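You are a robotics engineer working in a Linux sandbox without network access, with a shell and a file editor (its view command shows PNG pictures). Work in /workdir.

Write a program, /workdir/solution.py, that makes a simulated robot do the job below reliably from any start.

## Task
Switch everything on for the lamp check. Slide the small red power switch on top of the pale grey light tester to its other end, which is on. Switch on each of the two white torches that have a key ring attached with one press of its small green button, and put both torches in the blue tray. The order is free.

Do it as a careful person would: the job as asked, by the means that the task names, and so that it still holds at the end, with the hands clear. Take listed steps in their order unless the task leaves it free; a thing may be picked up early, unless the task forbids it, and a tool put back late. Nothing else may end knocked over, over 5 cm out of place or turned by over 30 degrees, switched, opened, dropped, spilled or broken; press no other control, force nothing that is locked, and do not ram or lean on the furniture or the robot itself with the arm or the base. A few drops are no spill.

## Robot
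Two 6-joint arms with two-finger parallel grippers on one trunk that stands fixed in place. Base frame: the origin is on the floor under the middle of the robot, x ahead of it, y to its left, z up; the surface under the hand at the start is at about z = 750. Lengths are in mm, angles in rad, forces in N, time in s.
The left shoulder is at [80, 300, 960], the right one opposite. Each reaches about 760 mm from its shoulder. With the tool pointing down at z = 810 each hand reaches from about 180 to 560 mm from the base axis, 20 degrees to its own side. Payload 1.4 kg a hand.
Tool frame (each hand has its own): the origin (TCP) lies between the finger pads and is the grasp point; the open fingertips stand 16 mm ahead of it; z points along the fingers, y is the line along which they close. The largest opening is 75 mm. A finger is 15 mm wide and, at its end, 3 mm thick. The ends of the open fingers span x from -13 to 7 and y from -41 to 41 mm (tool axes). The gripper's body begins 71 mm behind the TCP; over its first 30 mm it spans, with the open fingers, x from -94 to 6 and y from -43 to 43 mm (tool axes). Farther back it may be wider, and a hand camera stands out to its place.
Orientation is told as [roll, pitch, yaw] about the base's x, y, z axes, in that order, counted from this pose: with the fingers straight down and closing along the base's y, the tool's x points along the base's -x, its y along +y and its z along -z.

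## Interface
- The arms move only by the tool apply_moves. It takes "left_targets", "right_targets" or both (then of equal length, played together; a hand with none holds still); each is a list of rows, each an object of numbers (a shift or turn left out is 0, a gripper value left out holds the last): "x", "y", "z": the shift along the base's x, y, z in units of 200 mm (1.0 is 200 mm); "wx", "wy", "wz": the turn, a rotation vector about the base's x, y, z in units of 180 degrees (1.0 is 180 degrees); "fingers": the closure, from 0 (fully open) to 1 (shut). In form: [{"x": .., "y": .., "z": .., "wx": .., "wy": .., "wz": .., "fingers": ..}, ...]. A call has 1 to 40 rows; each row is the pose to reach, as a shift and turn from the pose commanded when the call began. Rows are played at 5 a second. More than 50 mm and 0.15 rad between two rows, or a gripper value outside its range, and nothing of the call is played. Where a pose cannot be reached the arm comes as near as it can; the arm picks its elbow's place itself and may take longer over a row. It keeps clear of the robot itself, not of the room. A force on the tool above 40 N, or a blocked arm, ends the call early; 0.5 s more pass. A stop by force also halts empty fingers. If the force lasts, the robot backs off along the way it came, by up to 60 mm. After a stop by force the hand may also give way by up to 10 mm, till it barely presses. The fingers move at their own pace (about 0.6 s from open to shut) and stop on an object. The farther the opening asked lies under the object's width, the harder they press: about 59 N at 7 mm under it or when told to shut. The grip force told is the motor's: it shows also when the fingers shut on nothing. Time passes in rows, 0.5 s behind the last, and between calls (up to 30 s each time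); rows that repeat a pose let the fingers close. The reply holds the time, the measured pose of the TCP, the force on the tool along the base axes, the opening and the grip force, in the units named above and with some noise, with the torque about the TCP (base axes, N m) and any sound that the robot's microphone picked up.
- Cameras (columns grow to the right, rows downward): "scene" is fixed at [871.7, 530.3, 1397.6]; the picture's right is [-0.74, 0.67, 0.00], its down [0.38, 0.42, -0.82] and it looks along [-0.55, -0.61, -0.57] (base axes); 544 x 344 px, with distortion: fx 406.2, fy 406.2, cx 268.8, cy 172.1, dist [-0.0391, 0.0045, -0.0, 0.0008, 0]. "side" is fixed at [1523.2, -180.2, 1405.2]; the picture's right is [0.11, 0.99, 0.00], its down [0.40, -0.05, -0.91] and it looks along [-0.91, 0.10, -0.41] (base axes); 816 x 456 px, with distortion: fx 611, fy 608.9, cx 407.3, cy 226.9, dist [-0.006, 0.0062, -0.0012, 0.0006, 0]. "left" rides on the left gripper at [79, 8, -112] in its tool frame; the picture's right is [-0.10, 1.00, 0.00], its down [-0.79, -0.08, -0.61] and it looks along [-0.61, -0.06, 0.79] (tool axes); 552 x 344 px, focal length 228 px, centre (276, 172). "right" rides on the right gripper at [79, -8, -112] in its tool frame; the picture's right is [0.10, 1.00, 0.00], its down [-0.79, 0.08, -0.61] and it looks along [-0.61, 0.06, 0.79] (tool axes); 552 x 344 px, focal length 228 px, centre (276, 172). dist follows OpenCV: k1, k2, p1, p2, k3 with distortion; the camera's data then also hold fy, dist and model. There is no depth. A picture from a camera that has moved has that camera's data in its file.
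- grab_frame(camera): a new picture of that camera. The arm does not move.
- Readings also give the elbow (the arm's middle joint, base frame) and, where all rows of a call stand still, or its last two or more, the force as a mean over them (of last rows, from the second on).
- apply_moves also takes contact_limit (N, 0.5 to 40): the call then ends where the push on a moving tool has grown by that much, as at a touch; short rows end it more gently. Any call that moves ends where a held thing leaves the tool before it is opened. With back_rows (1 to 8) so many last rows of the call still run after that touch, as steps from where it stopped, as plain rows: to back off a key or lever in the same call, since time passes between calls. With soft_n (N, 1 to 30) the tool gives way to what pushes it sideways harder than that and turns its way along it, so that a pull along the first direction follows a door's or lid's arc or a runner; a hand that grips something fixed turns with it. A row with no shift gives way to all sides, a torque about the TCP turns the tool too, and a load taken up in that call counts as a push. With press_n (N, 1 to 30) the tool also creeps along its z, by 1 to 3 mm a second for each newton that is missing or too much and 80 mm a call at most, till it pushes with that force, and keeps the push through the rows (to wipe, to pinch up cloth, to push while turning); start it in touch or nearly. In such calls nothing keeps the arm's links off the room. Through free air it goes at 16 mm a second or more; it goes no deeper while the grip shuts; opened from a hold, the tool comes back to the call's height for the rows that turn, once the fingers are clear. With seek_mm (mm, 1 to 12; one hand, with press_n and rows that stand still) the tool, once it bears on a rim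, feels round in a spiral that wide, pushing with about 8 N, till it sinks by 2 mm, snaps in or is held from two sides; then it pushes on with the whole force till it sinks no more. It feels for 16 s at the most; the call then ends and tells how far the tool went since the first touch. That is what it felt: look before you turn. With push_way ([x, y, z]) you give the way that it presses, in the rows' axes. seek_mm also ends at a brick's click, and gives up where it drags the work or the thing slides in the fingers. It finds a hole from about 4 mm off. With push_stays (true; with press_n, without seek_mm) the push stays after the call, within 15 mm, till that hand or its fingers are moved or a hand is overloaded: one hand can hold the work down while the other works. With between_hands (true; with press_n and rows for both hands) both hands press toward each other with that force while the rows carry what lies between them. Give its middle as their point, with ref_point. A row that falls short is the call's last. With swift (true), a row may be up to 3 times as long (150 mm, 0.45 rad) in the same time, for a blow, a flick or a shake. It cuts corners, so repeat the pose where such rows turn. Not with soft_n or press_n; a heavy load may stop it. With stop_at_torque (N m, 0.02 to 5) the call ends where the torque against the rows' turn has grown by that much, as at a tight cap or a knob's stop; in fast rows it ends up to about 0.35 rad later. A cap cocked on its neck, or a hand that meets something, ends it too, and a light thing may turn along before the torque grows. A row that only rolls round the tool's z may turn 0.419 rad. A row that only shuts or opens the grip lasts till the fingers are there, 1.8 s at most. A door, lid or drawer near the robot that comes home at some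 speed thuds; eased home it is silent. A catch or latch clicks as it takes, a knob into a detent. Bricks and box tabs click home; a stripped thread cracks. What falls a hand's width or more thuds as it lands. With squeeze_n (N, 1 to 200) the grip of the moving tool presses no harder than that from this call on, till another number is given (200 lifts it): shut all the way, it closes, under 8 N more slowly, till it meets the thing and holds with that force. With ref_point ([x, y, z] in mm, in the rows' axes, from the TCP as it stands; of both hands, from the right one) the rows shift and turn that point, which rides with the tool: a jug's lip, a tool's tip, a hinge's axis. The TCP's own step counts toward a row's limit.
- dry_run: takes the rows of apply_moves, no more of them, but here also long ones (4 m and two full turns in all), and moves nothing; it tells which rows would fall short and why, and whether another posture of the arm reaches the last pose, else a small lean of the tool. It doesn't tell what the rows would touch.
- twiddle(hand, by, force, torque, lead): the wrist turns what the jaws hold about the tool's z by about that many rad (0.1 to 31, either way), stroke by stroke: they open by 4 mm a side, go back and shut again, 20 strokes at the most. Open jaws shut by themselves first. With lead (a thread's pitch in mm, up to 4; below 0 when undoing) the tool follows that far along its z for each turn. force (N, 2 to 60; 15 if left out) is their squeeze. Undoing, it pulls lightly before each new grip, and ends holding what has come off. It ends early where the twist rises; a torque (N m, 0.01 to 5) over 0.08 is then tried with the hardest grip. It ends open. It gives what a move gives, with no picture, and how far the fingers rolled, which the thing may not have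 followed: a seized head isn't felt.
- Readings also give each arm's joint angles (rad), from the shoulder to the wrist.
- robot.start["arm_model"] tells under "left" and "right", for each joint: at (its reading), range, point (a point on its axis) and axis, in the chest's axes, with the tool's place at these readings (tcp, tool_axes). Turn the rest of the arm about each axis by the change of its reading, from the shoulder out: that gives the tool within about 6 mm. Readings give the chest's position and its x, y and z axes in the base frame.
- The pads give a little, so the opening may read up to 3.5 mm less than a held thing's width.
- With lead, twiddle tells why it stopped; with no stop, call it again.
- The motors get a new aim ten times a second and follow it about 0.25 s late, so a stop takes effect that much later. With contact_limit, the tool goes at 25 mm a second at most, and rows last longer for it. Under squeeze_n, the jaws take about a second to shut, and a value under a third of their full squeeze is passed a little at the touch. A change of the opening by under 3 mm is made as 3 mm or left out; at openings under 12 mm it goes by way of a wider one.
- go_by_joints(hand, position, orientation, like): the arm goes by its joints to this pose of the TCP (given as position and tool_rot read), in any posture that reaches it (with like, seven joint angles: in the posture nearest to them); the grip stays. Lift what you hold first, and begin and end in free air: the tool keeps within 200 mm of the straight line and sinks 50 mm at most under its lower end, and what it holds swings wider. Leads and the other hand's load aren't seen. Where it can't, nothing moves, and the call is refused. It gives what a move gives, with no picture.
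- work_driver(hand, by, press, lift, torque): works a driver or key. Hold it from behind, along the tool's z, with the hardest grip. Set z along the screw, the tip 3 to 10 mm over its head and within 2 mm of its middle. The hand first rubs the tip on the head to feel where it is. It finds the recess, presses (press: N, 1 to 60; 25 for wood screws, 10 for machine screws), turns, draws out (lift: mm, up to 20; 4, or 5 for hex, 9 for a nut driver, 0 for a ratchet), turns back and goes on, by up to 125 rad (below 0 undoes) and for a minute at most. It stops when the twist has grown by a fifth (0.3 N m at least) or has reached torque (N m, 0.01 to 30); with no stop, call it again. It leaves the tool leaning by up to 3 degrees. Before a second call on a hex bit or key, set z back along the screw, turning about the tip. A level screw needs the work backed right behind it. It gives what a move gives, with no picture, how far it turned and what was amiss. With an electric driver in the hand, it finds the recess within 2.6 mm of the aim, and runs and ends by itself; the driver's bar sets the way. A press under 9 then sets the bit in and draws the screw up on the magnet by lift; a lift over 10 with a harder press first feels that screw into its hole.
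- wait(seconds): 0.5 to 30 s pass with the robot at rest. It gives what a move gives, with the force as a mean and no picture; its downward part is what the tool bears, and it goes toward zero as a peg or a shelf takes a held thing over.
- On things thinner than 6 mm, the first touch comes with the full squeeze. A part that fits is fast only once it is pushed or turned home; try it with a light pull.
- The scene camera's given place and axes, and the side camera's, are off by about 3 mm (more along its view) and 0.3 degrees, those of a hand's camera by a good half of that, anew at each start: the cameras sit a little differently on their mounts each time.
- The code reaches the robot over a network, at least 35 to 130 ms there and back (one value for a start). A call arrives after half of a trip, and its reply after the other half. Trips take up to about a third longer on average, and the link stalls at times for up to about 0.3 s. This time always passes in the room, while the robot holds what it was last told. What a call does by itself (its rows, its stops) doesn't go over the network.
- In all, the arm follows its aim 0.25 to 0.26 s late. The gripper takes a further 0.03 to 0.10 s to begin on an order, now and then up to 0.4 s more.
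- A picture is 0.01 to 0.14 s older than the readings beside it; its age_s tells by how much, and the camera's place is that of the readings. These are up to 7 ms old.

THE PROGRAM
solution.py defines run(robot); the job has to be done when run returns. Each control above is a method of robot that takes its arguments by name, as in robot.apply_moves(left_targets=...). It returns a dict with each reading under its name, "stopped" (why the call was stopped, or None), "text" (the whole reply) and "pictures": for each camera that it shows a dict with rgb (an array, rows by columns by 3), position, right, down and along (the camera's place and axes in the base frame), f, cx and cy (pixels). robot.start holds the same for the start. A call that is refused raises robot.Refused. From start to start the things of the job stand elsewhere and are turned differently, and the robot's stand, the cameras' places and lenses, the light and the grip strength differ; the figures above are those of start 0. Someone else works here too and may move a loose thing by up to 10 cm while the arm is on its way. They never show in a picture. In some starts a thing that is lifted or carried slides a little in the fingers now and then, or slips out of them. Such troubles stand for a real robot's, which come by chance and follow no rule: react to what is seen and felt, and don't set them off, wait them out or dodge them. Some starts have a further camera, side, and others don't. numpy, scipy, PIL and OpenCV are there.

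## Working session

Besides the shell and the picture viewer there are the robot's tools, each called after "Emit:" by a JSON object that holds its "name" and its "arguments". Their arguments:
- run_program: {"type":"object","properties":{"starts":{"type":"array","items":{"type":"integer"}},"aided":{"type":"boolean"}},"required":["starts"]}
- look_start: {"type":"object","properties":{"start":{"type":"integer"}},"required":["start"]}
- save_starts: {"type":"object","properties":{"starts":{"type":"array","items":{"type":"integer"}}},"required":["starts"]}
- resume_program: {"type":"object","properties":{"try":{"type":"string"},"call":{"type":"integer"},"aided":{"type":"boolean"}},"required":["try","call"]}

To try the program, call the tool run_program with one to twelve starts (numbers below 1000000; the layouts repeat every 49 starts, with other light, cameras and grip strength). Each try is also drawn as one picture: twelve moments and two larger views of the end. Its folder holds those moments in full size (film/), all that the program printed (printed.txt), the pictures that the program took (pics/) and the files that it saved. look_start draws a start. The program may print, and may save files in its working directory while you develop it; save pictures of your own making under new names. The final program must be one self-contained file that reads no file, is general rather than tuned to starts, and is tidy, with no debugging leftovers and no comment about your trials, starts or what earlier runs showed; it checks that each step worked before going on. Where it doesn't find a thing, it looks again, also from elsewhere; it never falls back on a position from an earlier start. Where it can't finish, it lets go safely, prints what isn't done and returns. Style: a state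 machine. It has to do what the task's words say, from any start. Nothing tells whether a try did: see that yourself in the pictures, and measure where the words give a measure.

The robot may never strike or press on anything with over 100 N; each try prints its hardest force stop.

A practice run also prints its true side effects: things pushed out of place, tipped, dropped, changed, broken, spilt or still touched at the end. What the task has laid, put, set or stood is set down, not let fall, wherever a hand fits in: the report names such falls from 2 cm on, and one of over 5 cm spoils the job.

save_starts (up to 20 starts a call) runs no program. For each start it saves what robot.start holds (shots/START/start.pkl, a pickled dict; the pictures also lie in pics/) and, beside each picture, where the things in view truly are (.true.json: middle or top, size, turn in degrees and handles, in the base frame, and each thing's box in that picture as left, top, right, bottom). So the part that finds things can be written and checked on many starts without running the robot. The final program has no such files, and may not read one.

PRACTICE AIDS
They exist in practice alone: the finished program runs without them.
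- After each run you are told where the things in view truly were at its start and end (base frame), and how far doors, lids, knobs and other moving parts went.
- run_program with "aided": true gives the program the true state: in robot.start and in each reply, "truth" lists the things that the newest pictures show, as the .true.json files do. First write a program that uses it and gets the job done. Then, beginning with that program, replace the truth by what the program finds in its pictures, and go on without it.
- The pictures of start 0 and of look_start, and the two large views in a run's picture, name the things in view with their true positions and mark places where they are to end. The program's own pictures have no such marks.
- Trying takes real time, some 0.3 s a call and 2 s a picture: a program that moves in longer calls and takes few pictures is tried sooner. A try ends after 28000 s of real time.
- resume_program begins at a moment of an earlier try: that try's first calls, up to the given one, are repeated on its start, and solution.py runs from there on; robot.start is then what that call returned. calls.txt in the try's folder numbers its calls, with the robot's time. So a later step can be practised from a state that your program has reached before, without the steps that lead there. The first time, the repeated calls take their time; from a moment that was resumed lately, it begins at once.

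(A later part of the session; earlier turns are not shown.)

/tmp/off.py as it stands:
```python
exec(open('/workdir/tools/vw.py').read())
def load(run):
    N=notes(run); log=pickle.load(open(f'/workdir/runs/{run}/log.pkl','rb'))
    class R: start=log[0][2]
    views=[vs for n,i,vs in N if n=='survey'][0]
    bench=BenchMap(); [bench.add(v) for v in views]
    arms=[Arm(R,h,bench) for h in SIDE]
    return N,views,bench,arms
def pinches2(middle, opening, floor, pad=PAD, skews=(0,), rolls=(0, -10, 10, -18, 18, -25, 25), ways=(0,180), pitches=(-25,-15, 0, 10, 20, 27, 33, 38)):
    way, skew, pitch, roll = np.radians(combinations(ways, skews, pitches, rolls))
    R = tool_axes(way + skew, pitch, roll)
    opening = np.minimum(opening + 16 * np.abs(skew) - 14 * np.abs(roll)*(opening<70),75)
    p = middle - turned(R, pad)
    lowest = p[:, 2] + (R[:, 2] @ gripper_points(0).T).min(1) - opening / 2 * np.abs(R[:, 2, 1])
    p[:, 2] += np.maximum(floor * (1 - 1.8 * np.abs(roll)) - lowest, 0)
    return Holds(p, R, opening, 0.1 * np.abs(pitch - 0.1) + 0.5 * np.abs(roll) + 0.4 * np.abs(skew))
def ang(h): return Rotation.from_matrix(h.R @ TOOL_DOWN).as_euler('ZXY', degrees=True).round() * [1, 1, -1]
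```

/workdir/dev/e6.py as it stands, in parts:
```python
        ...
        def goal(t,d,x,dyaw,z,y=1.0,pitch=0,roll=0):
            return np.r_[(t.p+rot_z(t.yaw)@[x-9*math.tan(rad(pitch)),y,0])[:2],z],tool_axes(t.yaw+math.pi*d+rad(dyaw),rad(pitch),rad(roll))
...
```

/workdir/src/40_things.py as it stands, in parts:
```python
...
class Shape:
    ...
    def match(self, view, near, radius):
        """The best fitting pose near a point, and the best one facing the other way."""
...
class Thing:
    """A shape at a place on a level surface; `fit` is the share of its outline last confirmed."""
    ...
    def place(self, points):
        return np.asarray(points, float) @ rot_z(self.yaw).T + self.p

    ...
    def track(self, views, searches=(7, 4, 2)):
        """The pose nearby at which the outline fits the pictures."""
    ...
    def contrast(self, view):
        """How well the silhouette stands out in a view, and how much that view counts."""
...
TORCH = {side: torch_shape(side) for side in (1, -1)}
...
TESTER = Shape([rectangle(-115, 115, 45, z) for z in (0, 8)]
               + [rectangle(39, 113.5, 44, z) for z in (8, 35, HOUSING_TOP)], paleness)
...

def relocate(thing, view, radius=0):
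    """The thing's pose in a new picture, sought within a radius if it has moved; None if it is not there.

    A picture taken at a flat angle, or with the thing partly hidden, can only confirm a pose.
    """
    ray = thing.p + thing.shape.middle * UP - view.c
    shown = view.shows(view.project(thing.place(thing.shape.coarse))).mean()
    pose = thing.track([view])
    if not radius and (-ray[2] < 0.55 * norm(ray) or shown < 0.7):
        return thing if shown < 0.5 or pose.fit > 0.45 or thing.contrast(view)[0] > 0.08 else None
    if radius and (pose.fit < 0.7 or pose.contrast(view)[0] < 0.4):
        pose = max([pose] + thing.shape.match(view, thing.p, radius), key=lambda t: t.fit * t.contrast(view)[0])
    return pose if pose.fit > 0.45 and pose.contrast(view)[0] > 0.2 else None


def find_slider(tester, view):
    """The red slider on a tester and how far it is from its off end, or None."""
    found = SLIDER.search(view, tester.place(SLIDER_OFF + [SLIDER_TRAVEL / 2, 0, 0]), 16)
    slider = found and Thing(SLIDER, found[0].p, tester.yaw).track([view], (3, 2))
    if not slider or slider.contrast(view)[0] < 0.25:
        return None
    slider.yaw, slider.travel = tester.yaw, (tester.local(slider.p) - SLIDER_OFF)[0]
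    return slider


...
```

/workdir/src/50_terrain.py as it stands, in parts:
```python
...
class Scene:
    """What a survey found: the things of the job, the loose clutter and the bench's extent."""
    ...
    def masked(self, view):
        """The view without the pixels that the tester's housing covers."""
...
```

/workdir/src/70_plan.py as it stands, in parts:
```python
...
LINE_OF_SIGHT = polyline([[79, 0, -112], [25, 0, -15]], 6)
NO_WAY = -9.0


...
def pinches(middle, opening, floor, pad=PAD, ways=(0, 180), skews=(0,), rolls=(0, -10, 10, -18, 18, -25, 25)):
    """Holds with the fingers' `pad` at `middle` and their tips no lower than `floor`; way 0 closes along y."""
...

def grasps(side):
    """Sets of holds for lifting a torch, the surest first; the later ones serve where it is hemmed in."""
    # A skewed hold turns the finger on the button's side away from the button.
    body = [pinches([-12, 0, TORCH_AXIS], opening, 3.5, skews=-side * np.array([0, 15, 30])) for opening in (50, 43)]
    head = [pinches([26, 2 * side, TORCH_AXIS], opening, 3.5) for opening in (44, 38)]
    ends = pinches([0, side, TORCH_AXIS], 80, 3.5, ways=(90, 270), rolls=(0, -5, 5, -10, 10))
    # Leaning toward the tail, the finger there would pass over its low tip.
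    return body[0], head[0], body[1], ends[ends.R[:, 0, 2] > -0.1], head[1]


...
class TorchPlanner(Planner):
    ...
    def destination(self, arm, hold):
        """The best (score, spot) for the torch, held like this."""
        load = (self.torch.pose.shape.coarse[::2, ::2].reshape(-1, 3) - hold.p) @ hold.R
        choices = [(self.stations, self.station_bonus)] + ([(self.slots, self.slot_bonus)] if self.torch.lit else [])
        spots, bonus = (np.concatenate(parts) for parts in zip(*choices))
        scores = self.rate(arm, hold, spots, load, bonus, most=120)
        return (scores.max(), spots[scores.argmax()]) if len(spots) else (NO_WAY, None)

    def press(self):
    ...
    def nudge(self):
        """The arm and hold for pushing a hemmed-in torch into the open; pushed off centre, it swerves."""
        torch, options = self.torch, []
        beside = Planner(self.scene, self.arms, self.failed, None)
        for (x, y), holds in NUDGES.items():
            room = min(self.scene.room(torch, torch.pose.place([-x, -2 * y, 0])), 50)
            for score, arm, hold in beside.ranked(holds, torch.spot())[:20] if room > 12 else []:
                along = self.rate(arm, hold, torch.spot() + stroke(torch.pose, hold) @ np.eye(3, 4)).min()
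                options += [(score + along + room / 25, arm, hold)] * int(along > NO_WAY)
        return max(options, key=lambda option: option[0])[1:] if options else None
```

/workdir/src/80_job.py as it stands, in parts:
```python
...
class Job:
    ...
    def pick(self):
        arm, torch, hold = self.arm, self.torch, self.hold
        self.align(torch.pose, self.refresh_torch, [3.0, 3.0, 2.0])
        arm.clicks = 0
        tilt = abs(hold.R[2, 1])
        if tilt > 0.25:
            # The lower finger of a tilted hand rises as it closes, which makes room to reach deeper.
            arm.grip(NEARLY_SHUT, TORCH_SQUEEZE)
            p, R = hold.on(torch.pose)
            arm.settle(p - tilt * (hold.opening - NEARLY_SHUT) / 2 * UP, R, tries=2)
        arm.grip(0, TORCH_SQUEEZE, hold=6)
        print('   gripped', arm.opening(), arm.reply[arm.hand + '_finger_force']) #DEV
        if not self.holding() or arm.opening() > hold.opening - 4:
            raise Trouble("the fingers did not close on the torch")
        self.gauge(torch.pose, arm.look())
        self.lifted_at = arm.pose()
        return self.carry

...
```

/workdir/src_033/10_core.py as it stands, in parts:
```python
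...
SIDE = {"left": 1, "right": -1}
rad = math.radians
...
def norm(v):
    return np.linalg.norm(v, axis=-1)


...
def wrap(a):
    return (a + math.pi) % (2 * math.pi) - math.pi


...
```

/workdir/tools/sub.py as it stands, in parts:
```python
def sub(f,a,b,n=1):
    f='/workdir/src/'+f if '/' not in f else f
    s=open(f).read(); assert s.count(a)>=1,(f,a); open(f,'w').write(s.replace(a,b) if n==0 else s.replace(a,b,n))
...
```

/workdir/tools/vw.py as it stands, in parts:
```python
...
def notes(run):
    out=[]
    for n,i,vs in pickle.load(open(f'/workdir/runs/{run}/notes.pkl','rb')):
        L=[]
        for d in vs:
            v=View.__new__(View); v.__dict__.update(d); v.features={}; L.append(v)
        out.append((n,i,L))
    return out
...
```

View /workdir/v/c36.png

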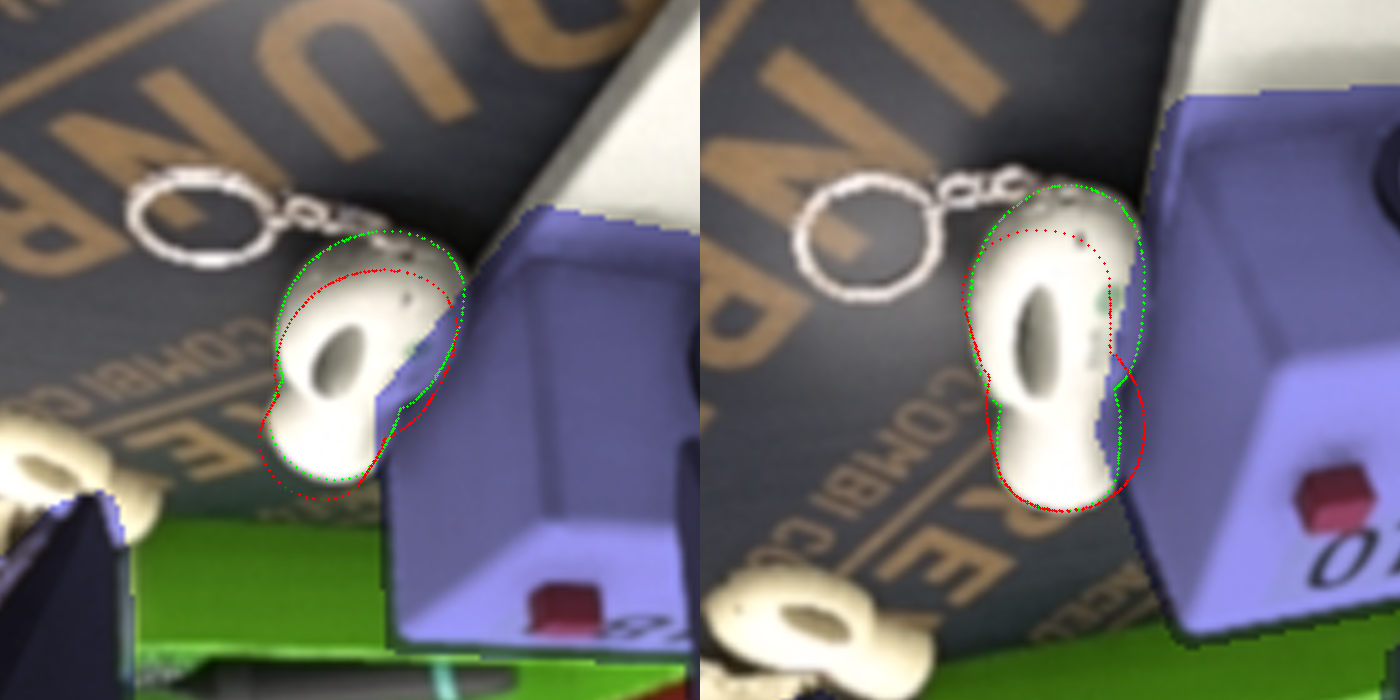

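```bash
cd /workdir; cp src/40_things.py /tmp/40_old.py; python - <<'P'
import sys; sys.path.insert(0,'tools')
from sub import *
f='src/40_things.py'
sub(f,'''    pose = thing.track([view])
    if not radius''','''    pose = max(thing.track([view]), thing.track([view], (3, 2)), key=lambda t: t.fit)
    if not radius''')
sub(f,'''    if radius and (pose.fit < 0.7 or pose.contrast(view)[0] < 0.4):
        pose = max([pose] + thing.shape.match(view, thing.p, radius), key=lambda t: t.fit * t.contrast(view)[0])
''','''    if radius and (pose.fit < 0.8 or pose.contrast(view)[0] < 0.4):
        pose = max([pose] + thing.shape.match(view, thing.p, radius),
                   key=lambda t: t.fit * t.contrast(view)[0] * (1.15 if t is pose else 1))
''')
f='src/70_plan.py'
sub(f,'''    head = [pinches(''','''    for holds in body:
        # The upper finger of a tilted hand touches with its tip alone, which has to meet the thickest part.
        holds.p[:, 0] -= 10 * tilt(holds) * holds.R[:, 0, 0]
    head = [pinches(''')
sub(f,'''def grasps(side):''','''def tilt(hold):
    """The sine of the angle by which the line between the fingers slopes."""
    return np.abs(hold.R[..., 2, 1])


def grasps(side):''')
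sub(f,'''        choices = [(self.stations, self.station_bonus)] + ([(self.slots, self.slot_bonus)] if self.torch.lit else [])
''','''        choices = [(self.stations, self.station_bonus)]
        if self.torch.lit:
            # A tilted hold is too weak for the height of the tray's rim, if there is another way.
            choices.append((self.slots, self.slot_bonus - 1.2 * (tilt(hold) > STEEP)))
''')
sub(f,'''NO_WAY = -9.0
''','''NO_WAY, STEEP = -9.0, 0.25
''')
sub(f,'''            room = min(self.scene.room(torch, torch.pose.place([-x, -2 * y, 0])), 50)
''','''            goal = torch.pose.place([-x, -2 * y, 0])
            room = min(self.scene.room(torch, goal), 50)
''')
sub(f,'''                options += [(score + along + room / 25, arm, hold)] * int(along > NO_WAY)
''','''                if along > NO_WAY:
                    options.append((score + along + room / 25 - goal[0] / 200, arm, hold))
''')
f='src/80_job.py'
sub(f,'''        tilt = abs(hold.R[2, 1])
        if tilt > 0.25:''','''        if tilt(hold) > STEEP:''')
sub(f,'p - tilt * (hold.opening','p - tilt(hold) * (hold.opening')
P
cat > /tmp/rl.py <<'P'
exec(open('/tmp/off.py').read())
import os,re,io,contextlib
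from multiprocessing import Pool
cv2.setNumThreads(1)
src=open('/tmp/40_old.py').read(); i=src.index('def relocate'); j=src.index('def find_slider')
exec(src[i:j].replace('def relocate','def relocate_old'))
runs=sorted(os.path.basename(os.path.dirname(f)) for f in glob.glob('/workdir/runs/03[1456]_*/notes.pkl'))
def job(run):
    L=open(f'/workdir/runs/{run}/dbg.txt').read().split('\n'); N=notes(run)
    V={i:vs[0] for n,i,vs in N if n in SIDE}
    sc=Scene.__new__(Scene); sc.tester=None
    poses=[]; out=[]; prev=''
    for b in L:
        m=re.match(r'\s+tester \[(.*?)\] (\S+)',b)
        if m: sc.tester=Thing(TESTER,np.array(m[1].split(),float),rad(float(m[2])))
        m=re.match(r'\s+cand \[(.*?)\] (\S+)',b) or re.match(r'\s+to \[(.*?)\] (\S+)',b)
        if m: poses.append(Thing(TORCH[1],np.array(m[1].split(),float),rad(float(m[2]))))
        m=re.match(r'\s+sight \[(.*)\] (\S+) .* (\d+)$',b)
        if m:
            t=Thing(TORCH[1],np.array(m[1].split(),float),rad(float(m[2])))
            near=[p for p in poses if norm(p.p-t.p)<45]
            if near:
                pr=near[-1]; v=sc.masked(V[int(m[3])]); rad_=30 if ('plan' in prev or 'lowered' in prev or 'nudged' in prev) else 15 if 'pressed' in prev else 0
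                a,c=relocate_old(pr,v,rad_),relocate(pr,v,rad_)
                d=(norm(a.p-c.p),math.degrees(wrap(a.yaw-c.yaw))) if a and c else (99,99) if bool(a)!=bool(c) else (0,0)
                out.append((run,int(m[3]),rad_,round(d[0],1),round(d[1],1),a and round(a.fit,2),c and round(c.fit,2),a and norm(a.p-pr.p).round(1),c and norm(c.p-pr.p).round(1)))
            poses.append(t)
        if '>>' not in b: prev=b
    return out
with Pool(2) as P: out=sum(P.map(job,runs,1),[])
print(len(out))
for o in out:
    if o[3]>1 or abs(o[4])>2: print(*o)
P
time python /tmp/rl.py
```

```text
664
031_start72 170 0 0.8 -6.4 0.58 0.63 1.2 0.5
036_start990081 150 30 18.0 -170.1 0.77 0.75 20.2 2.2
036_start990081 154 30 14.6 -170.6 0.74 0.95 5.3 19.9
real	0m19.535s
user	0m36.075s
sys	0m1.876s
```

```bash
cd /workdir && ls && ls runs | tail -5 && cat mk.sh fin.sh && wc -l src/*.py && sed -n 1,60p src/10_core.py
```

```text
dev
fin.sh
mk.sh
old
pics
runs
shots
solution.py
solution_dev_019.py
src
src_018
src_019
src_031
src_033
start0
tools
v
035_start980017
036_start990031
036_start990032
036_start990080
036_start990081
#!/bin/sh
# dev build: sources with their #DEV lines, plus logging
cat /workdir/src/*.py /workdir/dev/main.py > /workdir/solution.py && python -c "exec(open('/workdir/solution.py').read())"
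#!/bin/sh
cat /workdir/src/*.py | grep -v '#DEV' > /tmp/final.py
python - <<'P'
import re
t=open('/tmp/final.py').read().rstrip('\n')+'\n'
t=re.sub(r'\n+(# -{60,})',r'\n\n\n\1',t)
t=t.replace('Rotation\n\n\n# ---','Rotation\n\n# ---',1)
open('/tmp/final.py','w').write(t)
P
  207 src/10_core.py
  116 src/20_bench.py
   77 src/30_hand.py
  288 src/40_things.py
  148 src/50_terrain.py
  212 src/60_arm.py
  174 src/70_plan.py
  393 src/80_job.py
 1615 total
"""Lamp check: slides the tester's switch on, lights the two torches with key rings and lays them in the blue tray.

The joint readings are too rough for this, so each hand picture is located on the bench's print, and the things are
found by fitting their outlines. A torch is lit by squeezing its button against its other flank; where no hand can do
that, it is first laid on a better spot. The states are the methods of `Job`:

    survey -> choose -> slide | press | pick -> carry -> set_down -> choose ... -> survey -> choose -> finish

A step that fails its check leads to `recover` and from there to a new survey.
"""
import contextlib
import copy
import math

import cv2
import numpy as np
from scipy.ndimage import maximum_filter1d
from scipy.optimize import least_squares
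from scipy.spatial.transform import Rotation

# ---------------------------------------------------------------- geometry (mm, rad)

BENCH_Z = 750.0
UP = np.array([0.0, 0.0, 1.0])
TOOL_DOWN = np.diag([-1.0, 1.0, -1.0])
SIDE = {"left": 1, "right": -1}
rad = math.radians


def euler(order, *angles):
    """Rotation matrices from angles, which may be arrays."""
    angles = np.stack(np.broadcast_arrays(*angles), -1)
    matrices = Rotation.from_euler(order, angles.reshape(-1, len(order))).as_matrix()
    return matrices.reshape(angles.shape[:-1] + (3, 3))


def rot_z(a):
    return euler("z", a)


def tool_axes(yaw, pitch=0.0, roll=0.0):
    """Fingers down, camera behind; pitch leans the fingers forward, roll to the left."""
    return euler("ZXY", yaw, roll, -pitch) @ TOOL_DOWN


def to_rotvec(R):
    return Rotation.from_matrix(R).as_rotvec()


def from_rotvec(v):
    return Rotation.from_rotvec(v).as_matrix()


def turned(R, v):
    return (R @ np.asarray(v, float)[..., None])[..., 0]


def norm(v):
    return np.linalg.norm(v, axis=-1)
```

```bash
cd /workdir && cat src/80_job.py
```

```text
# ---------------------------------------------------------------- the job

# Places to look from, for the left hand and mirrored for the right: x, y, z, yaw and pitch in degrees.
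LOOKOUTS = [[(375, 120, 910, -15, 7), (500, 130, 900, -15, 18)],
            [(340, 260, 900, 0, 0), (480, 290, 910, 0, 14), (450, 60, 895, -35, 15)],
            [(330, 60, 900, -60, 5), (440, 190, 900, 35, 10), (550, 120, 875, -20, 25)]]
TORCH_SQUEEZE, SLIDER_SQUEEZE = 22, 45
# Opening and squeeze for the first press and for further ones if that did not switch.
PRESS_STROKES = [(27.8, 6), (27.3, 6.5), (26.8, 7.5), (26.0, 9)]
# Extra height of the pinch and weight on the tester, for the first push of its switch and for further ones.
SLIDER_PUSHES = [(0.0, 16), (0.8, 19), (0.0, 22), (1.2, 24), (-0.6, 24), (0.4, 24)]
NEARLY_SHUT, RING_HANG = 35.0, 35.0
MOST_TROUBLES, MOST_STATES = 10, 200


def glow(arm, view):
    """How much a lit torch between the fingers brightens their inner faces; about 1 for an unlit one."""
    light, view = view.rgb.astype(np.float32).mean(2), view.placed(arm.mount.c, arm.mount.R)

    def brightness(x, z):
        patch = plane_grid(x - 3, z - 3, 7, 7, 1, arm.opening() / 2)[..., [0, 2, 1]]
        return sum(np.median(sample(light, view.project(patch * [1, sign, 1]))) for sign in (-1, 1))

    return brightness(1, -14) / max(brightness(-22, -28), 1)


class Job:
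    """A state machine: each state is a method that does one step, checks it and returns the next state."""

    def __init__(self, robot):
        self.robot, self.bench = robot, BenchMap()
        self.arms = [Arm(robot, hand, self.bench) for hand in SIDE]
        self.fixed = chart_bench(robot, self.arms, self.bench)
        self.scene = Scene([self.bench.locate(arm.view_of(robot.start["pictures"][arm.hand])) for arm in self.arms]
                           + list(self.fixed.values()), self.bench)
        self.arm = self.torch = self.hold = self.spot = self.lifted_at = self.slider_on = None
        self.switched = self.confirmed = False
        self.failed, self.troubles, self.pushes = [], 0, 0

    def run(self):
        state = self.survey
        for _ in range(MOST_STATES):
            try:
                print(f'[{max(a.reply["time"] for a in self.arms):.0f}]', state.__name__) #DEV
                state = state()
            except (Trouble, self.robot.Refused, ValueError, cv2.error) as trouble:
                print("Trouble:", trouble)
                self.troubles += 1
                state = self.recover if self.troubles <= 2 * MOST_TROUBLES else None
            if state is None:
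                break
        print("Not done: " + "; ".join(self.undone()) if self.undone() else "Done.")

    def undone(self):
        torches = self.scene.torches
        counts = (("not found", 2 - len(torches)), ("not switched on", sum(not torch.lit for torch in torches)),
                  ("not in the tray", sum(not in_tray(torch.pose, self.scene.tray) for torch in torches)))
        return ["the tester is not switched on"] * (not self.switched) + \
            [f"{count} of the torches {fault}" for fault, count in counts if count]

    # ------------------------------------------------------------ helpers

    def go(self, arm, p, R):
        """Takes an empty hand to a pose, or above it, after the other one has left the work area."""
        if arm is not self.arm:
            self.park()
            arm.stay()
        self.arm = arm
        arm.travel(p, R, self.scene.terrain(), gripper_points(FULL_OPENING), 40)
        if arm.opening() < FULL_OPENING - 2:
            arm.grip(FULL_OPENING)

    def park(self):
        if self.arm:
            self.go(self.arm, *self.arm.home)
        self.arm = None

    def fixed_views(self):
        return [View(self.robot.grab_frame(camera=name)["pictures"][name]).placed(view.c, view.R)
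                for name, view in self.fixed.items()]

    def watch_tray(self):
        """Follows the tray if a fixed camera shows it clearly elsewhere."""
        for view in self.fixed_views():
            old = self.scene.tray
            new = relocate(old, view, 110)
            print('   watch', new and ((new.p - old.p).round(), round(new.fit, 2), round(new.contrast(view)[0], 2)), round(old.contrast(view)[0], 2)) #DEV
            if new and norm(new.p - old.p) > 15 and new.contrast(view)[0] > old.contrast(view)[0] + 0.1:
                self.scene.move_tray(new)

    def holding(self):
        return self.arm.opening() > 20

    def back_off(self, distance=30):
        p, R = self.arm.pose()
        self.arm.line(p - distance * R[:, 2], R, step=8)

    def sight(self, torch, view, search=0):
        """Updates a torch's pose from a picture."""
        pose = relocate(torch.pose, self.scene.masked(view), search)
        if not pose:
            raise Trouble("the torch is not where it was")
        print('   sight', pose.p.round(1), round(math.degrees(wrap(pose.yaw)), 1), 'fit', round(pose.fit, 2), 'contrast', round(pose.contrast(view)[0], 2), 'ring', round(ring_evidence(pose, view), 2), 'slot', round(slot_evidence(pose, view), 2), 'glow', round(glow(self.arm, view), 2), view.located, len(self.robot.log) - 1) #DEV
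        torch.pose = pose

    def align(self, target, refresh, tolerance):
        """Brings the hand down into its hold on a thing, which `refresh` finds anew in each picture."""
        arm, hold = self.arm, self.hold
        p, R = hold.on(target)
        arm.line(p - 28 * R[:, 2], R, opening=hold.opening, squeeze_n=200)
        arm.settle(p - 28 * R[:, 2], R, 2.0, 2)
        target = refresh(arm.look())
        if norm(hold.on(target)[0] - p) > 4:
            p, R = hold.on(target)
            arm.settle(p - 28 * R[:, 2], R, 2.0, 2)
        for _ in range(7):
            arm.settle(*hold.on(target))
            view = arm.look()
            target = refresh(view)
            miss = target.local(arm.pose()[0]) - hold.p
            print('   miss', miss.round(1), np.degrees(to_rotvec(arm.pose()[1] @ hold.on(target)[1].T)).round(1)) #DEV
            if (np.abs(miss) < tolerance).all() and norm(to_rotvec(arm.pose()[1] @ hold.on(target)[1].T)) < 0.08:
                return view
        raise Trouble("the hand did not get into its place")

    def refresh_torch(self, view):
        self.sight(self.torch, view)
        return self.torch.pose

    # ------------------------------------------------------------ states

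    def survey(self):
        """Looks over the bench, from further places if something is missing; older pictures are dropped."""
        earlier, known = [], self.scene.torches
        for lookouts in LOOKOUTS + LOOKOUTS[:1]:
            views = []
            for arm in sorted(self.arms, key=lambda arm: arm is not self.arm):
                side = SIDE[arm.hand]
                poses = [(np.array([x, y * side, z], float), tool_axes(rad(yaw * side), rad(pitch)))
                         for x, y, z, yaw, pitch in lookouts]
                for p, R in poses + self.tray_lookout(arm):
                    self.go(arm, p, R)
                    views.append(arm.look())
            self.park()
            views = [view for view in views if view.located]
            fixed = self.fixed_views()
            self.scene = Scene(earlier + views + fixed, self.bench, known)
            self.robot.note('survey', earlier + views + fixed) #DEV
            if self.scene.tester and self.scene.tray and len(self.scene.torches) == 2:
                break
            earlier = views
        print('   ', [(t.p.round(1), round(math.degrees(wrap(t.yaw)), 1)) for t in [self.scene.tester, self.scene.tray] + [t.pose for t in self.scene.torches] if t], [t.lit for t in self.scene.torches]) #DEV
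        self.confirmed = True
        return self.choose

    def tray_lookout(self, arm):
        """A pose that looks down into the tray, if it is on this arm's side."""
        tray = self.scene.tray
        if tray is None or (tray.p[1] > 0) != (arm.hand == "left"):
            return []
        way = tray.p - shoulder(arm.hand)
        R = tool_axes(math.atan2(way[1], way[0]), np.radians([6, 14, 22, 30, 38]))
        p = tray.p - turned(R, [-14, 0, 152])
        best = np.argmax(np.minimum(joint_margin(arm.hand, p, R), 0.3))
        return [(p[best], R[best])]

    def choose(self):
        if not self.switched and self.scene.tester and self.pushes < len(SLIDER_PUSHES):
            return self.slide
        tray = self.scene.tray
        waiting = [torch for torch in self.scene.torches if tray and not (torch.lit and in_tray(torch.pose, tray))]
        waiting.sort(key=lambda torch: (not torch.lit, torch is not self.torch, norm(torch.pose.p[:2])))
        for torch in waiting:
            self.watch_tray()
            planner = TorchPlanner(self.scene, self.arms, self.failed, torch)
            for plan, state in ((planner.press, self.press), (planner.grasp, self.pick), (planner.nudge, self.nudge)):
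                step = plan()
                if step:
                    self.torch, self.confirmed = torch, False
                    return self.approach(*step, state)
        return self.finish if self.confirmed else self.survey

    def approach(self, arm, hold, state):
        """Hovers over the torch and checks that it lies as the plan assumed."""
        torch, expected, self.hold = self.torch, self.torch.pose, hold
        p, R = hold.on(expected)
        print('   plan', state.__name__, arm.hand, Rotation.from_matrix(hold.R @ TOOL_DOWN).as_euler('ZXY', degrees=True).round() * [1, 1, -1], 'ease', arm.ease(p, R).round(2)) #DEV
        self.go(arm, p - 28 * R[:, 2] + 30 * UP, R)
        view = arm.look()
        self.sight(torch, view, search=30)
        if slot_evidence(torch.pose, view) * torch.side < -0.18:
            torch.turn_over()
            return self.choose
        moved = norm(torch.pose.p - expected.p) > 6 or abs(wrap(torch.pose.yaw - expected.yaw)) > 0.15
        return self.choose if moved or arm.ease(*hold.on(torch.pose)) < 0 else state

    def slide(self):
        """Pinches the tester's switch and pushes it to its far end."""
        scene = self.scene
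        height, weight = SLIDER_PUSHES[self.pushes]
        self.confirmed = False
        options = Planner(scene, self.arms, self.failed, scene.tester).ranked(
            SLIDER_GRASPS, np.r_[scene.tester.place(SLIDER_OFF + [SLIDER_TRAVEL / 2, 0, 0]), scene.tester.yaw])
        if not options:
            raise Trouble("the tester's switch is out of reach")
        _, arm, hold = options[0]
        self.hold = Holds(hold.p + height * UP, hold.R, hold.opening, hold.cost)

        def refresh(view):
            tester = scene.tester.track([view], (16, 9, 5, 2))
            slider = tester.fit > 0.35 and find_slider(tester, view)
            print('   tester', tester.p.round(1), round(math.degrees(tester.yaw), 1), round(tester.fit, 2), slider and (slider.p.round(1), round(slider.travel, 1), round(slider.fit, 2)), view.located, len(self.robot.log) - 1) #DEV
            if not slider:
                raise Trouble("the tester is not where it was")
            scene.tester = tester
            return slider

        def inspect():
            p, R = self.hold.on(Thing(SLIDER, scene.tester.place(SLIDER_OFF), scene.tester.yaw))
            self.go(arm, p + HOVER * UP, R)
            return refresh(arm.look())

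        slider = inspect()
        if self.slider_on is None:
            self.slider_on = SLIDER_TRAVEL + np.clip(slider.travel, -1.5, 1.5)
        remaining = self.slider_on - slider.travel
        if remaining > 0.6:
            self.align(slider, refresh, [2.0, 4, 1.0])
            self.pushes += 1
            arm.grip(0, SLIDER_SQUEEZE, hold=6)
            if not 6 < arm.opening() < 15:
                raise Trouble("the fingers missed the tester's switch")
            # The tester stands loose: it stays put as long as the push is well under the weight on it.
            arm.push(heading(slider.yaw), remaining + 2.0, 0.7 * weight, weight)
            arm.grip(self.hold.opening)
            self.back_off()
            remaining = self.slider_on - inspect().travel
        self.switched = remaining <= 0.6
        return self.choose

    def press(self):
        """Presses the torch's button once and checks by its glow that it is lit."""
        arm, torch = self.arm, self.torch
        before = glow(arm, self.align(torch.pose, self.refresh_torch, [1.9, 2.0, 2.0]))
        torch.lit = before > (1.9 if torch.strokes else 2.3)
        if not torch.lit:
            opening, squeeze = PRESS_STROKES[min(torch.strokes, len(PRESS_STROKES) - 1)]
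            torch.strokes += 1
            # Even a stroke that ends early may have switched, so the glow decides.
            with contextlib.suppress(Trouble):
                arm.grip(opening, squeeze, hold=8)
            print('   pressed', arm.opening(), arm.reply[arm.hand + '_finger_force']) #DEV
            arm.grip(self.hold.opening, hold=4)
            view = arm.look()
            torch.lit = glow(arm, view) > 1.4 * before
            self.sight(torch, view, search=15)
        self.back_off()
        if not torch.lit and torch.strokes > 6:
            raise Trouble("the torch does not light")
        return self.choose

    def nudge(self):
        """Pushes a hemmed-in torch by one end, with shut fingers, to where it has more room."""
        arm, torch = self.arm, self.torch
        self.align(torch.pose, self.refresh_torch, [3.0, 3.0, 2.0])
        before, (p, R) = torch.pose, self.hold.on(torch.pose)
        for shift in stroke(before, self.hold):
            arm.settle(p + shift, R, 2.0, 2)
            print('   nudged', (arm.pose()[0] - p - shift).round(1), arm.reply[arm.hand + '_ft_force']) #DEV
        torch.pose = Thing(before.shape, before.p + 0.6 * shift, before.yaw)
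        self.back_off()
        self.go(arm, torch.pose.p + HOVER * UP, R)
        self.sight(torch, arm.look(), search=40)
        if norm(torch.pose.p - before.p) < 5:
            raise Trouble("the fingers did not move the torch")
        return self.choose

    def pick(self):
        arm, torch, hold = self.arm, self.torch, self.hold
        self.align(torch.pose, self.refresh_torch, [3.0, 3.0, 2.0])
        arm.clicks = 0
        if tilt(hold) > STEEP:
            # The lower finger of a tilted hand rises as it closes, which makes room to reach deeper.
            arm.grip(NEARLY_SHUT, TORCH_SQUEEZE)
            p, R = hold.on(torch.pose)
            arm.settle(p - tilt(hold) * (hold.opening - NEARLY_SHUT) / 2 * UP, R, tries=2)
        arm.grip(0, TORCH_SQUEEZE, hold=6)
        print('   gripped', arm.opening(), arm.reply[arm.hand + '_finger_force']) #DEV
        if not self.holding() or arm.opening() > hold.opening - 4:
            raise Trouble("the fingers did not close on the torch")
        self.gauge(torch.pose, arm.look())
        self.lifted_at = arm.pose()
        return self.carry

    def gauge(self, expected, view):
        """Measures how the torch sits in the hand."""
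        held = relocate(expected, self.scene.masked(view)) or expected
        print('   gauge', expected.local(held.p).round(1), round(math.degrees(held.yaw - expected.yaw), 1), round(held.fit, 2), view.located, len(self.robot.log) - 1) #DEV
        p, R = self.arm.pose()
        self.hold = Holds(held.local(p), rot_z(-held.yaw) @ R, self.hold.opening, 0.0)

    def carry(self):
        """Carries the torch low over the bench to its next spot; a tray that has moved is followed."""
        arm, torch, scene = self.arm, self.torch, self.scene
        self.watch_tray()
        score, spot = TorchPlanner(scene, self.arms, self.failed, torch).destination(arm, self.hold)
        if score <= NO_WAY:
            raise Trouble("there is no place for the torch")
        print('   to', spot[:3].round(1), round(math.degrees(wrap(spot[3]))), round(score, 2)) #DEV
        self.spot = Thing(torch.pose.shape, spot[:3], spot[3])
        p, R = self.hold.on(self.spot)
        if in_tray(self.spot, scene.tray):
            self.move_load(p, R, over=scene.tray.place(TRAY.rings) + RING_HANG * UP)
            view = arm.look()
            tray = relocate(scene.tray, view, 110)
            print('   tray', tray and (tray.p.round(1), round(math.degrees(wrap(tray.yaw)), 1), round(tray.fit, 2), np.round(tray.contrast(view), 2)), arm.pose()[0].round(), view.located, len(self.robot.log) - 1) #DEV
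            if not tray:
                raise Trouble("the tray is not where it was")
            if scene.move_tray(tray) > 6:
                return self.carry
        else:
            # Coming in head first lets the key ring trail behind rather than end up under the torch.
            self.move_load(p - 45 * heading(self.spot.yaw), R)
        self.move_load(p, R)
        view = arm.look()
        p, R = arm.pose()
        axes = R @ self.hold.R.T
        self.gauge(Thing(torch.pose.shape, p - axes @ self.hold.p, math.atan2(axes[1, 0], axes[0, 0])), view)
        return self.set_down

    def move_load(self, p, R, over=None):
        """Takes the held torch to just above a pose, keeping higher than the area that `over` spans."""
        arm, hold, terrain = self.arm, self.hold, self.scene.terrain(self.torch)
        if over is not None:
            terrain.set_level(over)
        load = (self.torch.pose.shape.coarse.reshape(-1, 3) - hold.p) @ hold.R
        arm.travel(p, R, terrain, np.vstack([gripper_points(arm.opening()), load]), 14, step=20, low=True)
        if not self.holding():
            raise Trouble("the torch slipped out")

    def lower_and_release(self, p, R):
        arm = self.arm
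        arm.settle(np.r_[p[:2], arm.pose()[0][2]], R, 2.0, 3)
        arm.settle(p - UP, R, tries=1)
        for _ in range(2):
            if arm.pose()[0][2] > p[2] + 1:
                arm.settle(np.r_[arm.pose()[0][:2], p[2] - 1], R, tries=1)
        print('   lowered', (arm.pose()[0] - p).round(1), arm.opening()) #DEV
        arm.grip(self.hold.opening, hold=4)
        self.lifted_at = None
        if arm.clicks:
            self.torch.lit = False

    def set_down(self):
        arm, torch = self.arm, self.torch
        self.lower_and_release(*self.hold.on(self.spot))
        torch.pose = self.spot
        self.back_off(28)
        arm.rise(30)
        self.sight(torch, arm.look(), search=30)
        return self.choose

    def recover(self):
        """Gets the hand clear, with a torch still in it laid down first."""
        arm = self.arm
        if arm:
            self.failed.append((arm, (self.lifted_at or arm.pose())[1]))
            if self.lifted_at:
                self.put_back()
            arm.grip(max(arm.opening(), 50))
            arm.rise(40)
        return self.survey if self.troubles < MOST_TROUBLES else self.finish

    def put_back(self):
        """Lays the torch, if it is still held, back where it was lifted, or failing that where the hand is."""
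        arm, (p, R), self.lifted_at = self.arm, self.lifted_at, None
        for _ in range(2):
            with contextlib.suppress(Trouble):
                arm.grip(0, TORCH_SQUEEZE, hold=6)
                if self.holding():
                    self.move_load(p, R)
                    arm.look()
                    self.lower_and_release(p, R)
                break
            p = np.r_[arm.pose()[0][:2], p[2]]
        self.torch.pose.p[:2] = arm.pose()[0][:2]

    def finish(self):
        self.park()


def run(robot):
    Job(robot).run()
```

```bash
cd /workdir && cat src/70_plan.py && cat dev/main.py && cat tools/lit.py tools/grips.py
```

```text
# ---------------------------------------------------------------- choosing how to take and where to put

PAD, FINGERTIP = np.array([-4.0, 0.0, 7.0]), np.array([4.0, 0.0, 16.0])
LINE_OF_SIGHT = polyline([[79, 0, -112], [25, 0, -15]], 6)
NO_WAY, STEEP = -9.0, 0.25


class Holds:
    """Tool poses in a thing's frame, each with its opening and with a cost for being less sure."""

    def __init__(self, p, R, opening, cost):
        self.p, self.R = p, R
        self.opening, self.cost = np.broadcast_to(opening, p.shape[:-1]), np.broadcast_to(cost, p.shape[:-1])

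    def __getitem__(self, index):
        return Holds(self.p[index], self.R[index], self.opening[index], self.cost[index])

    def at(self, spots):
        """The tool poses for things at these spots (x, y, z, yaw)."""
        Z = rot_z(spots[..., 3])
        return spots[..., :3] + turned(Z, self.p), Z @ self.R

    def on(self, thing):
        return self.at(np.r_[thing.p, thing.yaw])


def pinches(middle, opening, floor, pad=PAD, ways=(0, 180), skews=(0,), rolls=(0, -10, 10, -18, 18, -25, 25)):
    """Holds with the fingers' `pad` at `middle` and their tips no lower than `floor`; way 0 closes along y."""
    way, skew, pitch, roll = np.radians(combinations(ways, skews, [-15, 0, 10, 20, 27, 33, 38], rolls))
    R = tool_axes(way + skew, pitch, roll)
    opening = np.clip(opening + 16 * np.abs(skew) - 14 * np.abs(roll), 0, FULL_OPENING)
    p = middle - turned(R, pad)
    lowest = p[:, 2] + (R[:, 2] @ gripper_points(0).T).min(1) - opening / 2 * np.abs(R[:, 2, 1])
    p[:, 2] += np.maximum(floor * (1 - 1.8 * np.abs(roll)) - lowest, 0)
    return Holds(p, R, opening, 0.1 * np.abs(pitch - 0.1) + 0.5 * np.abs(roll) + 0.4 * np.abs(skew))


def tilt(hold):
    """The sine of the angle by which the line between the fingers slopes."""
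    return np.abs(hold.R[..., 2, 1])


def grasps(side):
    """Sets of holds for lifting a torch, the surest first; the later ones serve where it is hemmed in."""
    # A skewed hold turns the finger on the button's side away from the button.
    body = [pinches([-12, 0, TORCH_AXIS], opening, 3.5, skews=-side * np.array([0, 15, 30])) for opening in (50, 43)]
    for holds in body:
        # The upper finger of a tilted hand touches with its tip alone, which has to meet the thickest part.
        holds.p[:, 0] -= 10 * tilt(holds) * holds.R[:, 0, 0]
    head = [pinches([26, 2 * side, TORCH_AXIS], opening, 3.5) for opening in (44, 38)]
    ends = pinches([0, side, TORCH_AXIS], 80, 3.5, ways=(90, 270), rolls=(0, -5, 5, -10, 10))
    # Leaning toward the tail, the finger there would pass over its low tip.
    return body[0], head[0], body[1], ends[ends.R[:, 0, 2] > -0.1], head[1]


def presses(side):
    """Holds at which closing the fingers pushes the button in, with the torch's other flank as the backing."""
    pitch = np.radians([0, 8, 15])
    p = np.stack([8.7 - 11 * np.tan(pitch), np.full(3, 1.0 * side), np.full(3, 24.0)], -1)
    return Holds(p, tool_axes(rad(8) * side, pitch), 48.0, 0.3 * pitch)


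def stroke(torch, hold):
    """The hand's shifts for pushing a torch along its length from a hold at one end."""
    return np.arange(12, 61, 12)[:, None] * heading(torch.yaw + math.pi * (hold.p[0] > 0))


PLAIN_GRASPS = pinches([-12, 0, TORCH_AXIS], 50, 3.5, rolls=[0])
# Fingertips that touched the housing would brake the switch.
SLIDER_GRASPS = pinches([0, 0, 0], 34, 5.2, FINGERTIP, rolls=(0, -10, 10))
NUDGES = {(x, y): pinches([x, y, 6], 0, 4, FINGERTIP * UP, range(0, 360, 20), rolls=range(-45, 46, 15))
          for x in (-46, 46) for y in (-7, 0, 7)}


class Planner:
    """Rates holds and spots for one thing by the joints' margin and the room round the hand."""

    def __init__(self, scene, arms, failed, thing):
        self.scene, self.arms, self.failed = scene, arms, failed
        self.solid, self.cluttered = scene.terrain(thing, clutter=False), scene.terrain(thing)

    def rate(self, arm, holds, spots, load=np.zeros((0, 3)), bonus=0.0, most=400):
        """A score for each pairing of holds and spots; the room is worked out for the best ones only."""
        p, R = holds.at(spots)
        ease = arm.ease(p, R)
        score = np.where(ease > 0.01, ease - holds.cost + bonus, NO_WAY).ravel()
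        order = np.argsort(-score)
        score[order[most:]] = NO_WAY
        openings = np.broadcast_to(holds.opening, ease.shape).ravel()
        best = order[:most][score[order[:most]] > NO_WAY]
        for opening in np.unique(openings[best]):
            some = best[openings[best] == opening]
            pose = p.reshape(-1, 3)[some], R.reshape(-1, 3, 3)[some], np.vstack([gripper_points(opening), load])
            score[some] -= 0.12 * (self.cluttered.clearance(*pose, 3) < -3)
            score[some] -= sum(0.08 * (self.solid.clearance(*pose, margin) < -3) for margin in (9, 15))
            score[some[self.solid.clearance(*pose, 3) < -3]] = NO_WAY
        return score.reshape(ease.shape)

    def ranked(self, holds, spot):
        """The usable (score, arm, hold) at a spot, best first; a blocked view or a failure counts against one."""
        p, R = holds.at(spot)
        blind = self.solid.clearance(p, R, LINE_OF_SIGHT, 6) < 0
        options = []
        for arm in self.arms:
            scores = self.rate(arm, holds, spot)
            failures = sum((R * axes).sum((1, 2)) > 2.75 for hand, axes in self.failed if hand is arm)
            options += [(score, arm, holds[i]) for i, score in enumerate(scores - 0.4 * blind - 0.15 * failures)
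                        if scores[i] > NO_WAY]
        return sorted(options, key=lambda option: -option[0])


class TorchPlanner(Planner):
    """Finds a torch's next step: a press, a move to the tray or to a better spot on the bench, or a nudge."""

    def __init__(self, scene, arms, failed, torch):
        super().__init__(scene, arms, failed, torch)
        self.torch = torch
        self.slots, ring_room = scene.slots()
        self.slot_bonus = 0.6 + 0.004 * np.minimum(ring_room, 12)
        self.stations, room = scene.stations(torch)
        worth = np.max([self.onward(arm) for arm in arms], 0)
        if not torch.lit:
            worth = np.minimum(worth, np.max([self.reach(arm, presses(torch.side)).max(1) for arm in arms], 0))
        way = norm(self.stations[:, :3] - torch.pose.p)
        self.station_bonus = np.where(worth > 0.02, 1.5 * worth - 0.9, -1.9) + np.minimum(room, 90) / 200 - way / 5000

    def reach(self, arm, holds):
        return arm.ease(*holds.at(self.stations[:, None])) - holds.cost

    def onward(self, arm):
        """For each station, how easily this arm takes a torch from there to the tray."""
        into_tray = [self.rate(arm, hold, self.slots, most=100).max() > NO_WAY for hold in PLAIN_GRASPS]
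        return np.minimum(self.reach(arm, PLAIN_GRASPS), np.where(into_tray, 0.3, NO_WAY)).max(1, initial=NO_WAY)

    def destination(self, arm, hold):
        """The best (score, spot) for the torch, held like this."""
        load = (self.torch.pose.shape.coarse[::2, ::2].reshape(-1, 3) - hold.p) @ hold.R
        choices = [(self.stations, self.station_bonus)]
        if self.torch.lit:
            # A tilted hold is too weak for the height of the tray's rim, if there is another way.
            choices.append((self.slots, self.slot_bonus - 1.2 * (tilt(hold) > STEEP)))
        spots, bonus = (np.concatenate(parts) for parts in zip(*choices))
        scores = self.rate(arm, hold, spots, load, bonus, most=120)
        return (scores.max(), spots[scores.argmax()]) if len(spots) else (NO_WAY, None)

    def press(self):
        options = [] if self.torch.lit or in_tray(self.torch.pose, self.scene.tray) else \
            self.ranked(presses(self.torch.side), self.torch.spot())
        return options[0][1:] if options and options[0][0] > -0.05 else None

    def grasp(self):
        """The arm and hold that lead on best."""
        for holds in grasps(self.torch.side):
            options = self.ranked(holds, self.torch.spot())
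            options = [option for arm in self.arms for option in [o for o in options if o[1] is arm][:14]]
            totals = [score + self.destination(arm, hold)[0] for score, arm, hold in options]
            if options and max(totals) > NO_WAY / 2:
                return options[np.argmax(totals)][1:]
        return None

    def nudge(self):
        """The arm and hold for pushing a hemmed-in torch into the open; pushed off centre, it swerves."""
        torch, options = self.torch, []
        beside = Planner(self.scene, self.arms, self.failed, None)
        for (x, y), holds in NUDGES.items():
            goal = torch.pose.place([-x, -2 * y, 0])
            room = min(self.scene.room(torch, goal), 50)
            for score, arm, hold in beside.ranked(holds, torch.spot())[:20] if room > 12 else []:
                along = self.rate(arm, hold, torch.spot() + stroke(torch.pose, hold) @ np.eye(3, 4)).min()
                if along > NO_WAY:
                    options.append((score + along + room / 25 - goal[0] / 200, arm, hold))
        return max(options, key=lambda option: option[0])[1:] if options else None



import os,pickle,sys,traceback
np.set_printoptions(suppress=True,linewidth=170,legacy='1.25')
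class Logged:
    def __init__(s,r): s.r=r; s.start=r.start; s.Refused=r.Refused; s.log=[('start',{},r.start)]; s.notes=[]
    def note(s,n,vs): s.notes.append((n,len(s.log)-1,[{k:x for k,x in v.__dict__.items() if k!='features'} for v in vs]))
    def __getattr__(s,n):
        def f(**k):
            o=getattr(s.r,n)(**k); s.log.append((n,k,o))
            x=[l for l in o.get('text','').split('\n') if not l.startswith(('time','left_','right_','chest','taken','left joints allow','right joints allow'))]
            if x: print('   >>',len(s.log)-1,n,x)
            return o
        return f
_look=Arm.look
def look(self):
    v=_look(self); self.robot.note(self.hand,[v]); self.robot.notes[-1][2][0].update(opening=self.opening(),tool=self.pose(),mount=self.mount.c); return v
Arm.look=look
def run(robot):
    r=Logged(robot); so=sys.stdout; sys.stdout=open('dbg.txt','w')
    print(os.getcwd())
    try:
        Job(r).run()
    except Exception:
        traceback.print_exc(file=sys.stdout); traceback.print_exc(file=so,limit=-2)
    finally:
        sys.stdout.close(); sys.stdout=so
        pickle.dump(r.notes,open('notes.pkl','wb'))
        pickle.dump([(n,k,{a:b for a,b in o.items() if a!='pictures'}) for n,k,o in r.log],open('log.pkl','wb'))
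        print(*[l.strip()[:150] for l in open('dbg.txt') if l.startswith(('Trouble','Not done','Done'))],sep='\n')
import sys,glob,re
for d in sorted(glob.glob(f'/workdir/runs/{sys.argv[1]}_start*')):
    T=open(d+'/dbg.txt').read().split('\n'); out=[]; state=''; last=None; pend=False; tray=False
    for l in T:
        m=re.match(r'\[\d+\] (\w+)',l)
        if m: state=m.group(1)
        g=re.search(r'glow ([\d.]+)',l)
        if 'heard' in l: out.append('<'+l.split('heard: ')[1].strip("']")+'@'+state+'>')
        if l.startswith('Trouble'): out.append('!'+l[9:50])
        if 'pressed' in l: out.append(f'P{last}->'); pend=True
        if l.startswith('   to '): tray='754' in l
        if l.startswith('   tray (') :
            out.append('t')
        if g:
            last=g.group(1)
            if pend: out[-1]+=last; pend=False
            if state=='set_down' and tray: out.append('T'+last)
    print(d.split('start')[-1],' '.join(out))
import glob,re,sys,numpy as np
rows=[]
for pat in sys.argv[1:]:
  for f in sorted(glob.glob(f'/workdir/runs/{pat}_*/dbg.txt')):
    plan=g=None; to=None
    for l in open(f):
        m=re.match(r'\s+plan pick (\w+) \[(.*)\]',l)
        if m: plan=[float(x) for x in m[2].split()]; g=None
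        m=re.match(r'\s+miss \[(.*?)\]',l)
        if m: miss=[float(x) for x in m[1].split()]
        m=re.match(r'\s+gripped (\S+)',l)
        if m: g=float(m[1])
        m=re.match(r'\s+to \[(.*)\]',l)
        if m: to=float(m[1].split()[2])>752
        m=re.match(r'\s+lowered .*\] (\S+)',l)
        if m and g: rows.append((f.split('/')[-2],*plan,g,float(m[1]),to,*miss)); g=None
        if 'left the tool' in l and 'Trouble' in l and g: rows.append((f.split('/')[-2],*plan,g,0,to,*miss)); g=None
A=np.array([r[1:] for r in rows],float)
for roll in (0,5,10,18,25):
    k=(np.abs(A[:,1])==roll)&(A[:,3]>26.5)&(A[:,3]<40)
    if k.any(): print('roll',roll,'n',k.sum(),'to tray',int(A[k,5].sum()),'grip pct',np.percentile(A[k,3],[0,10,50,100]).round(1),'loss max',(A[k,3]-A[k,4]).max().round(1))
for r in rows:
    if 26.5<r[4]<30 or r[4]-r[5]>0.5: print(r)
```

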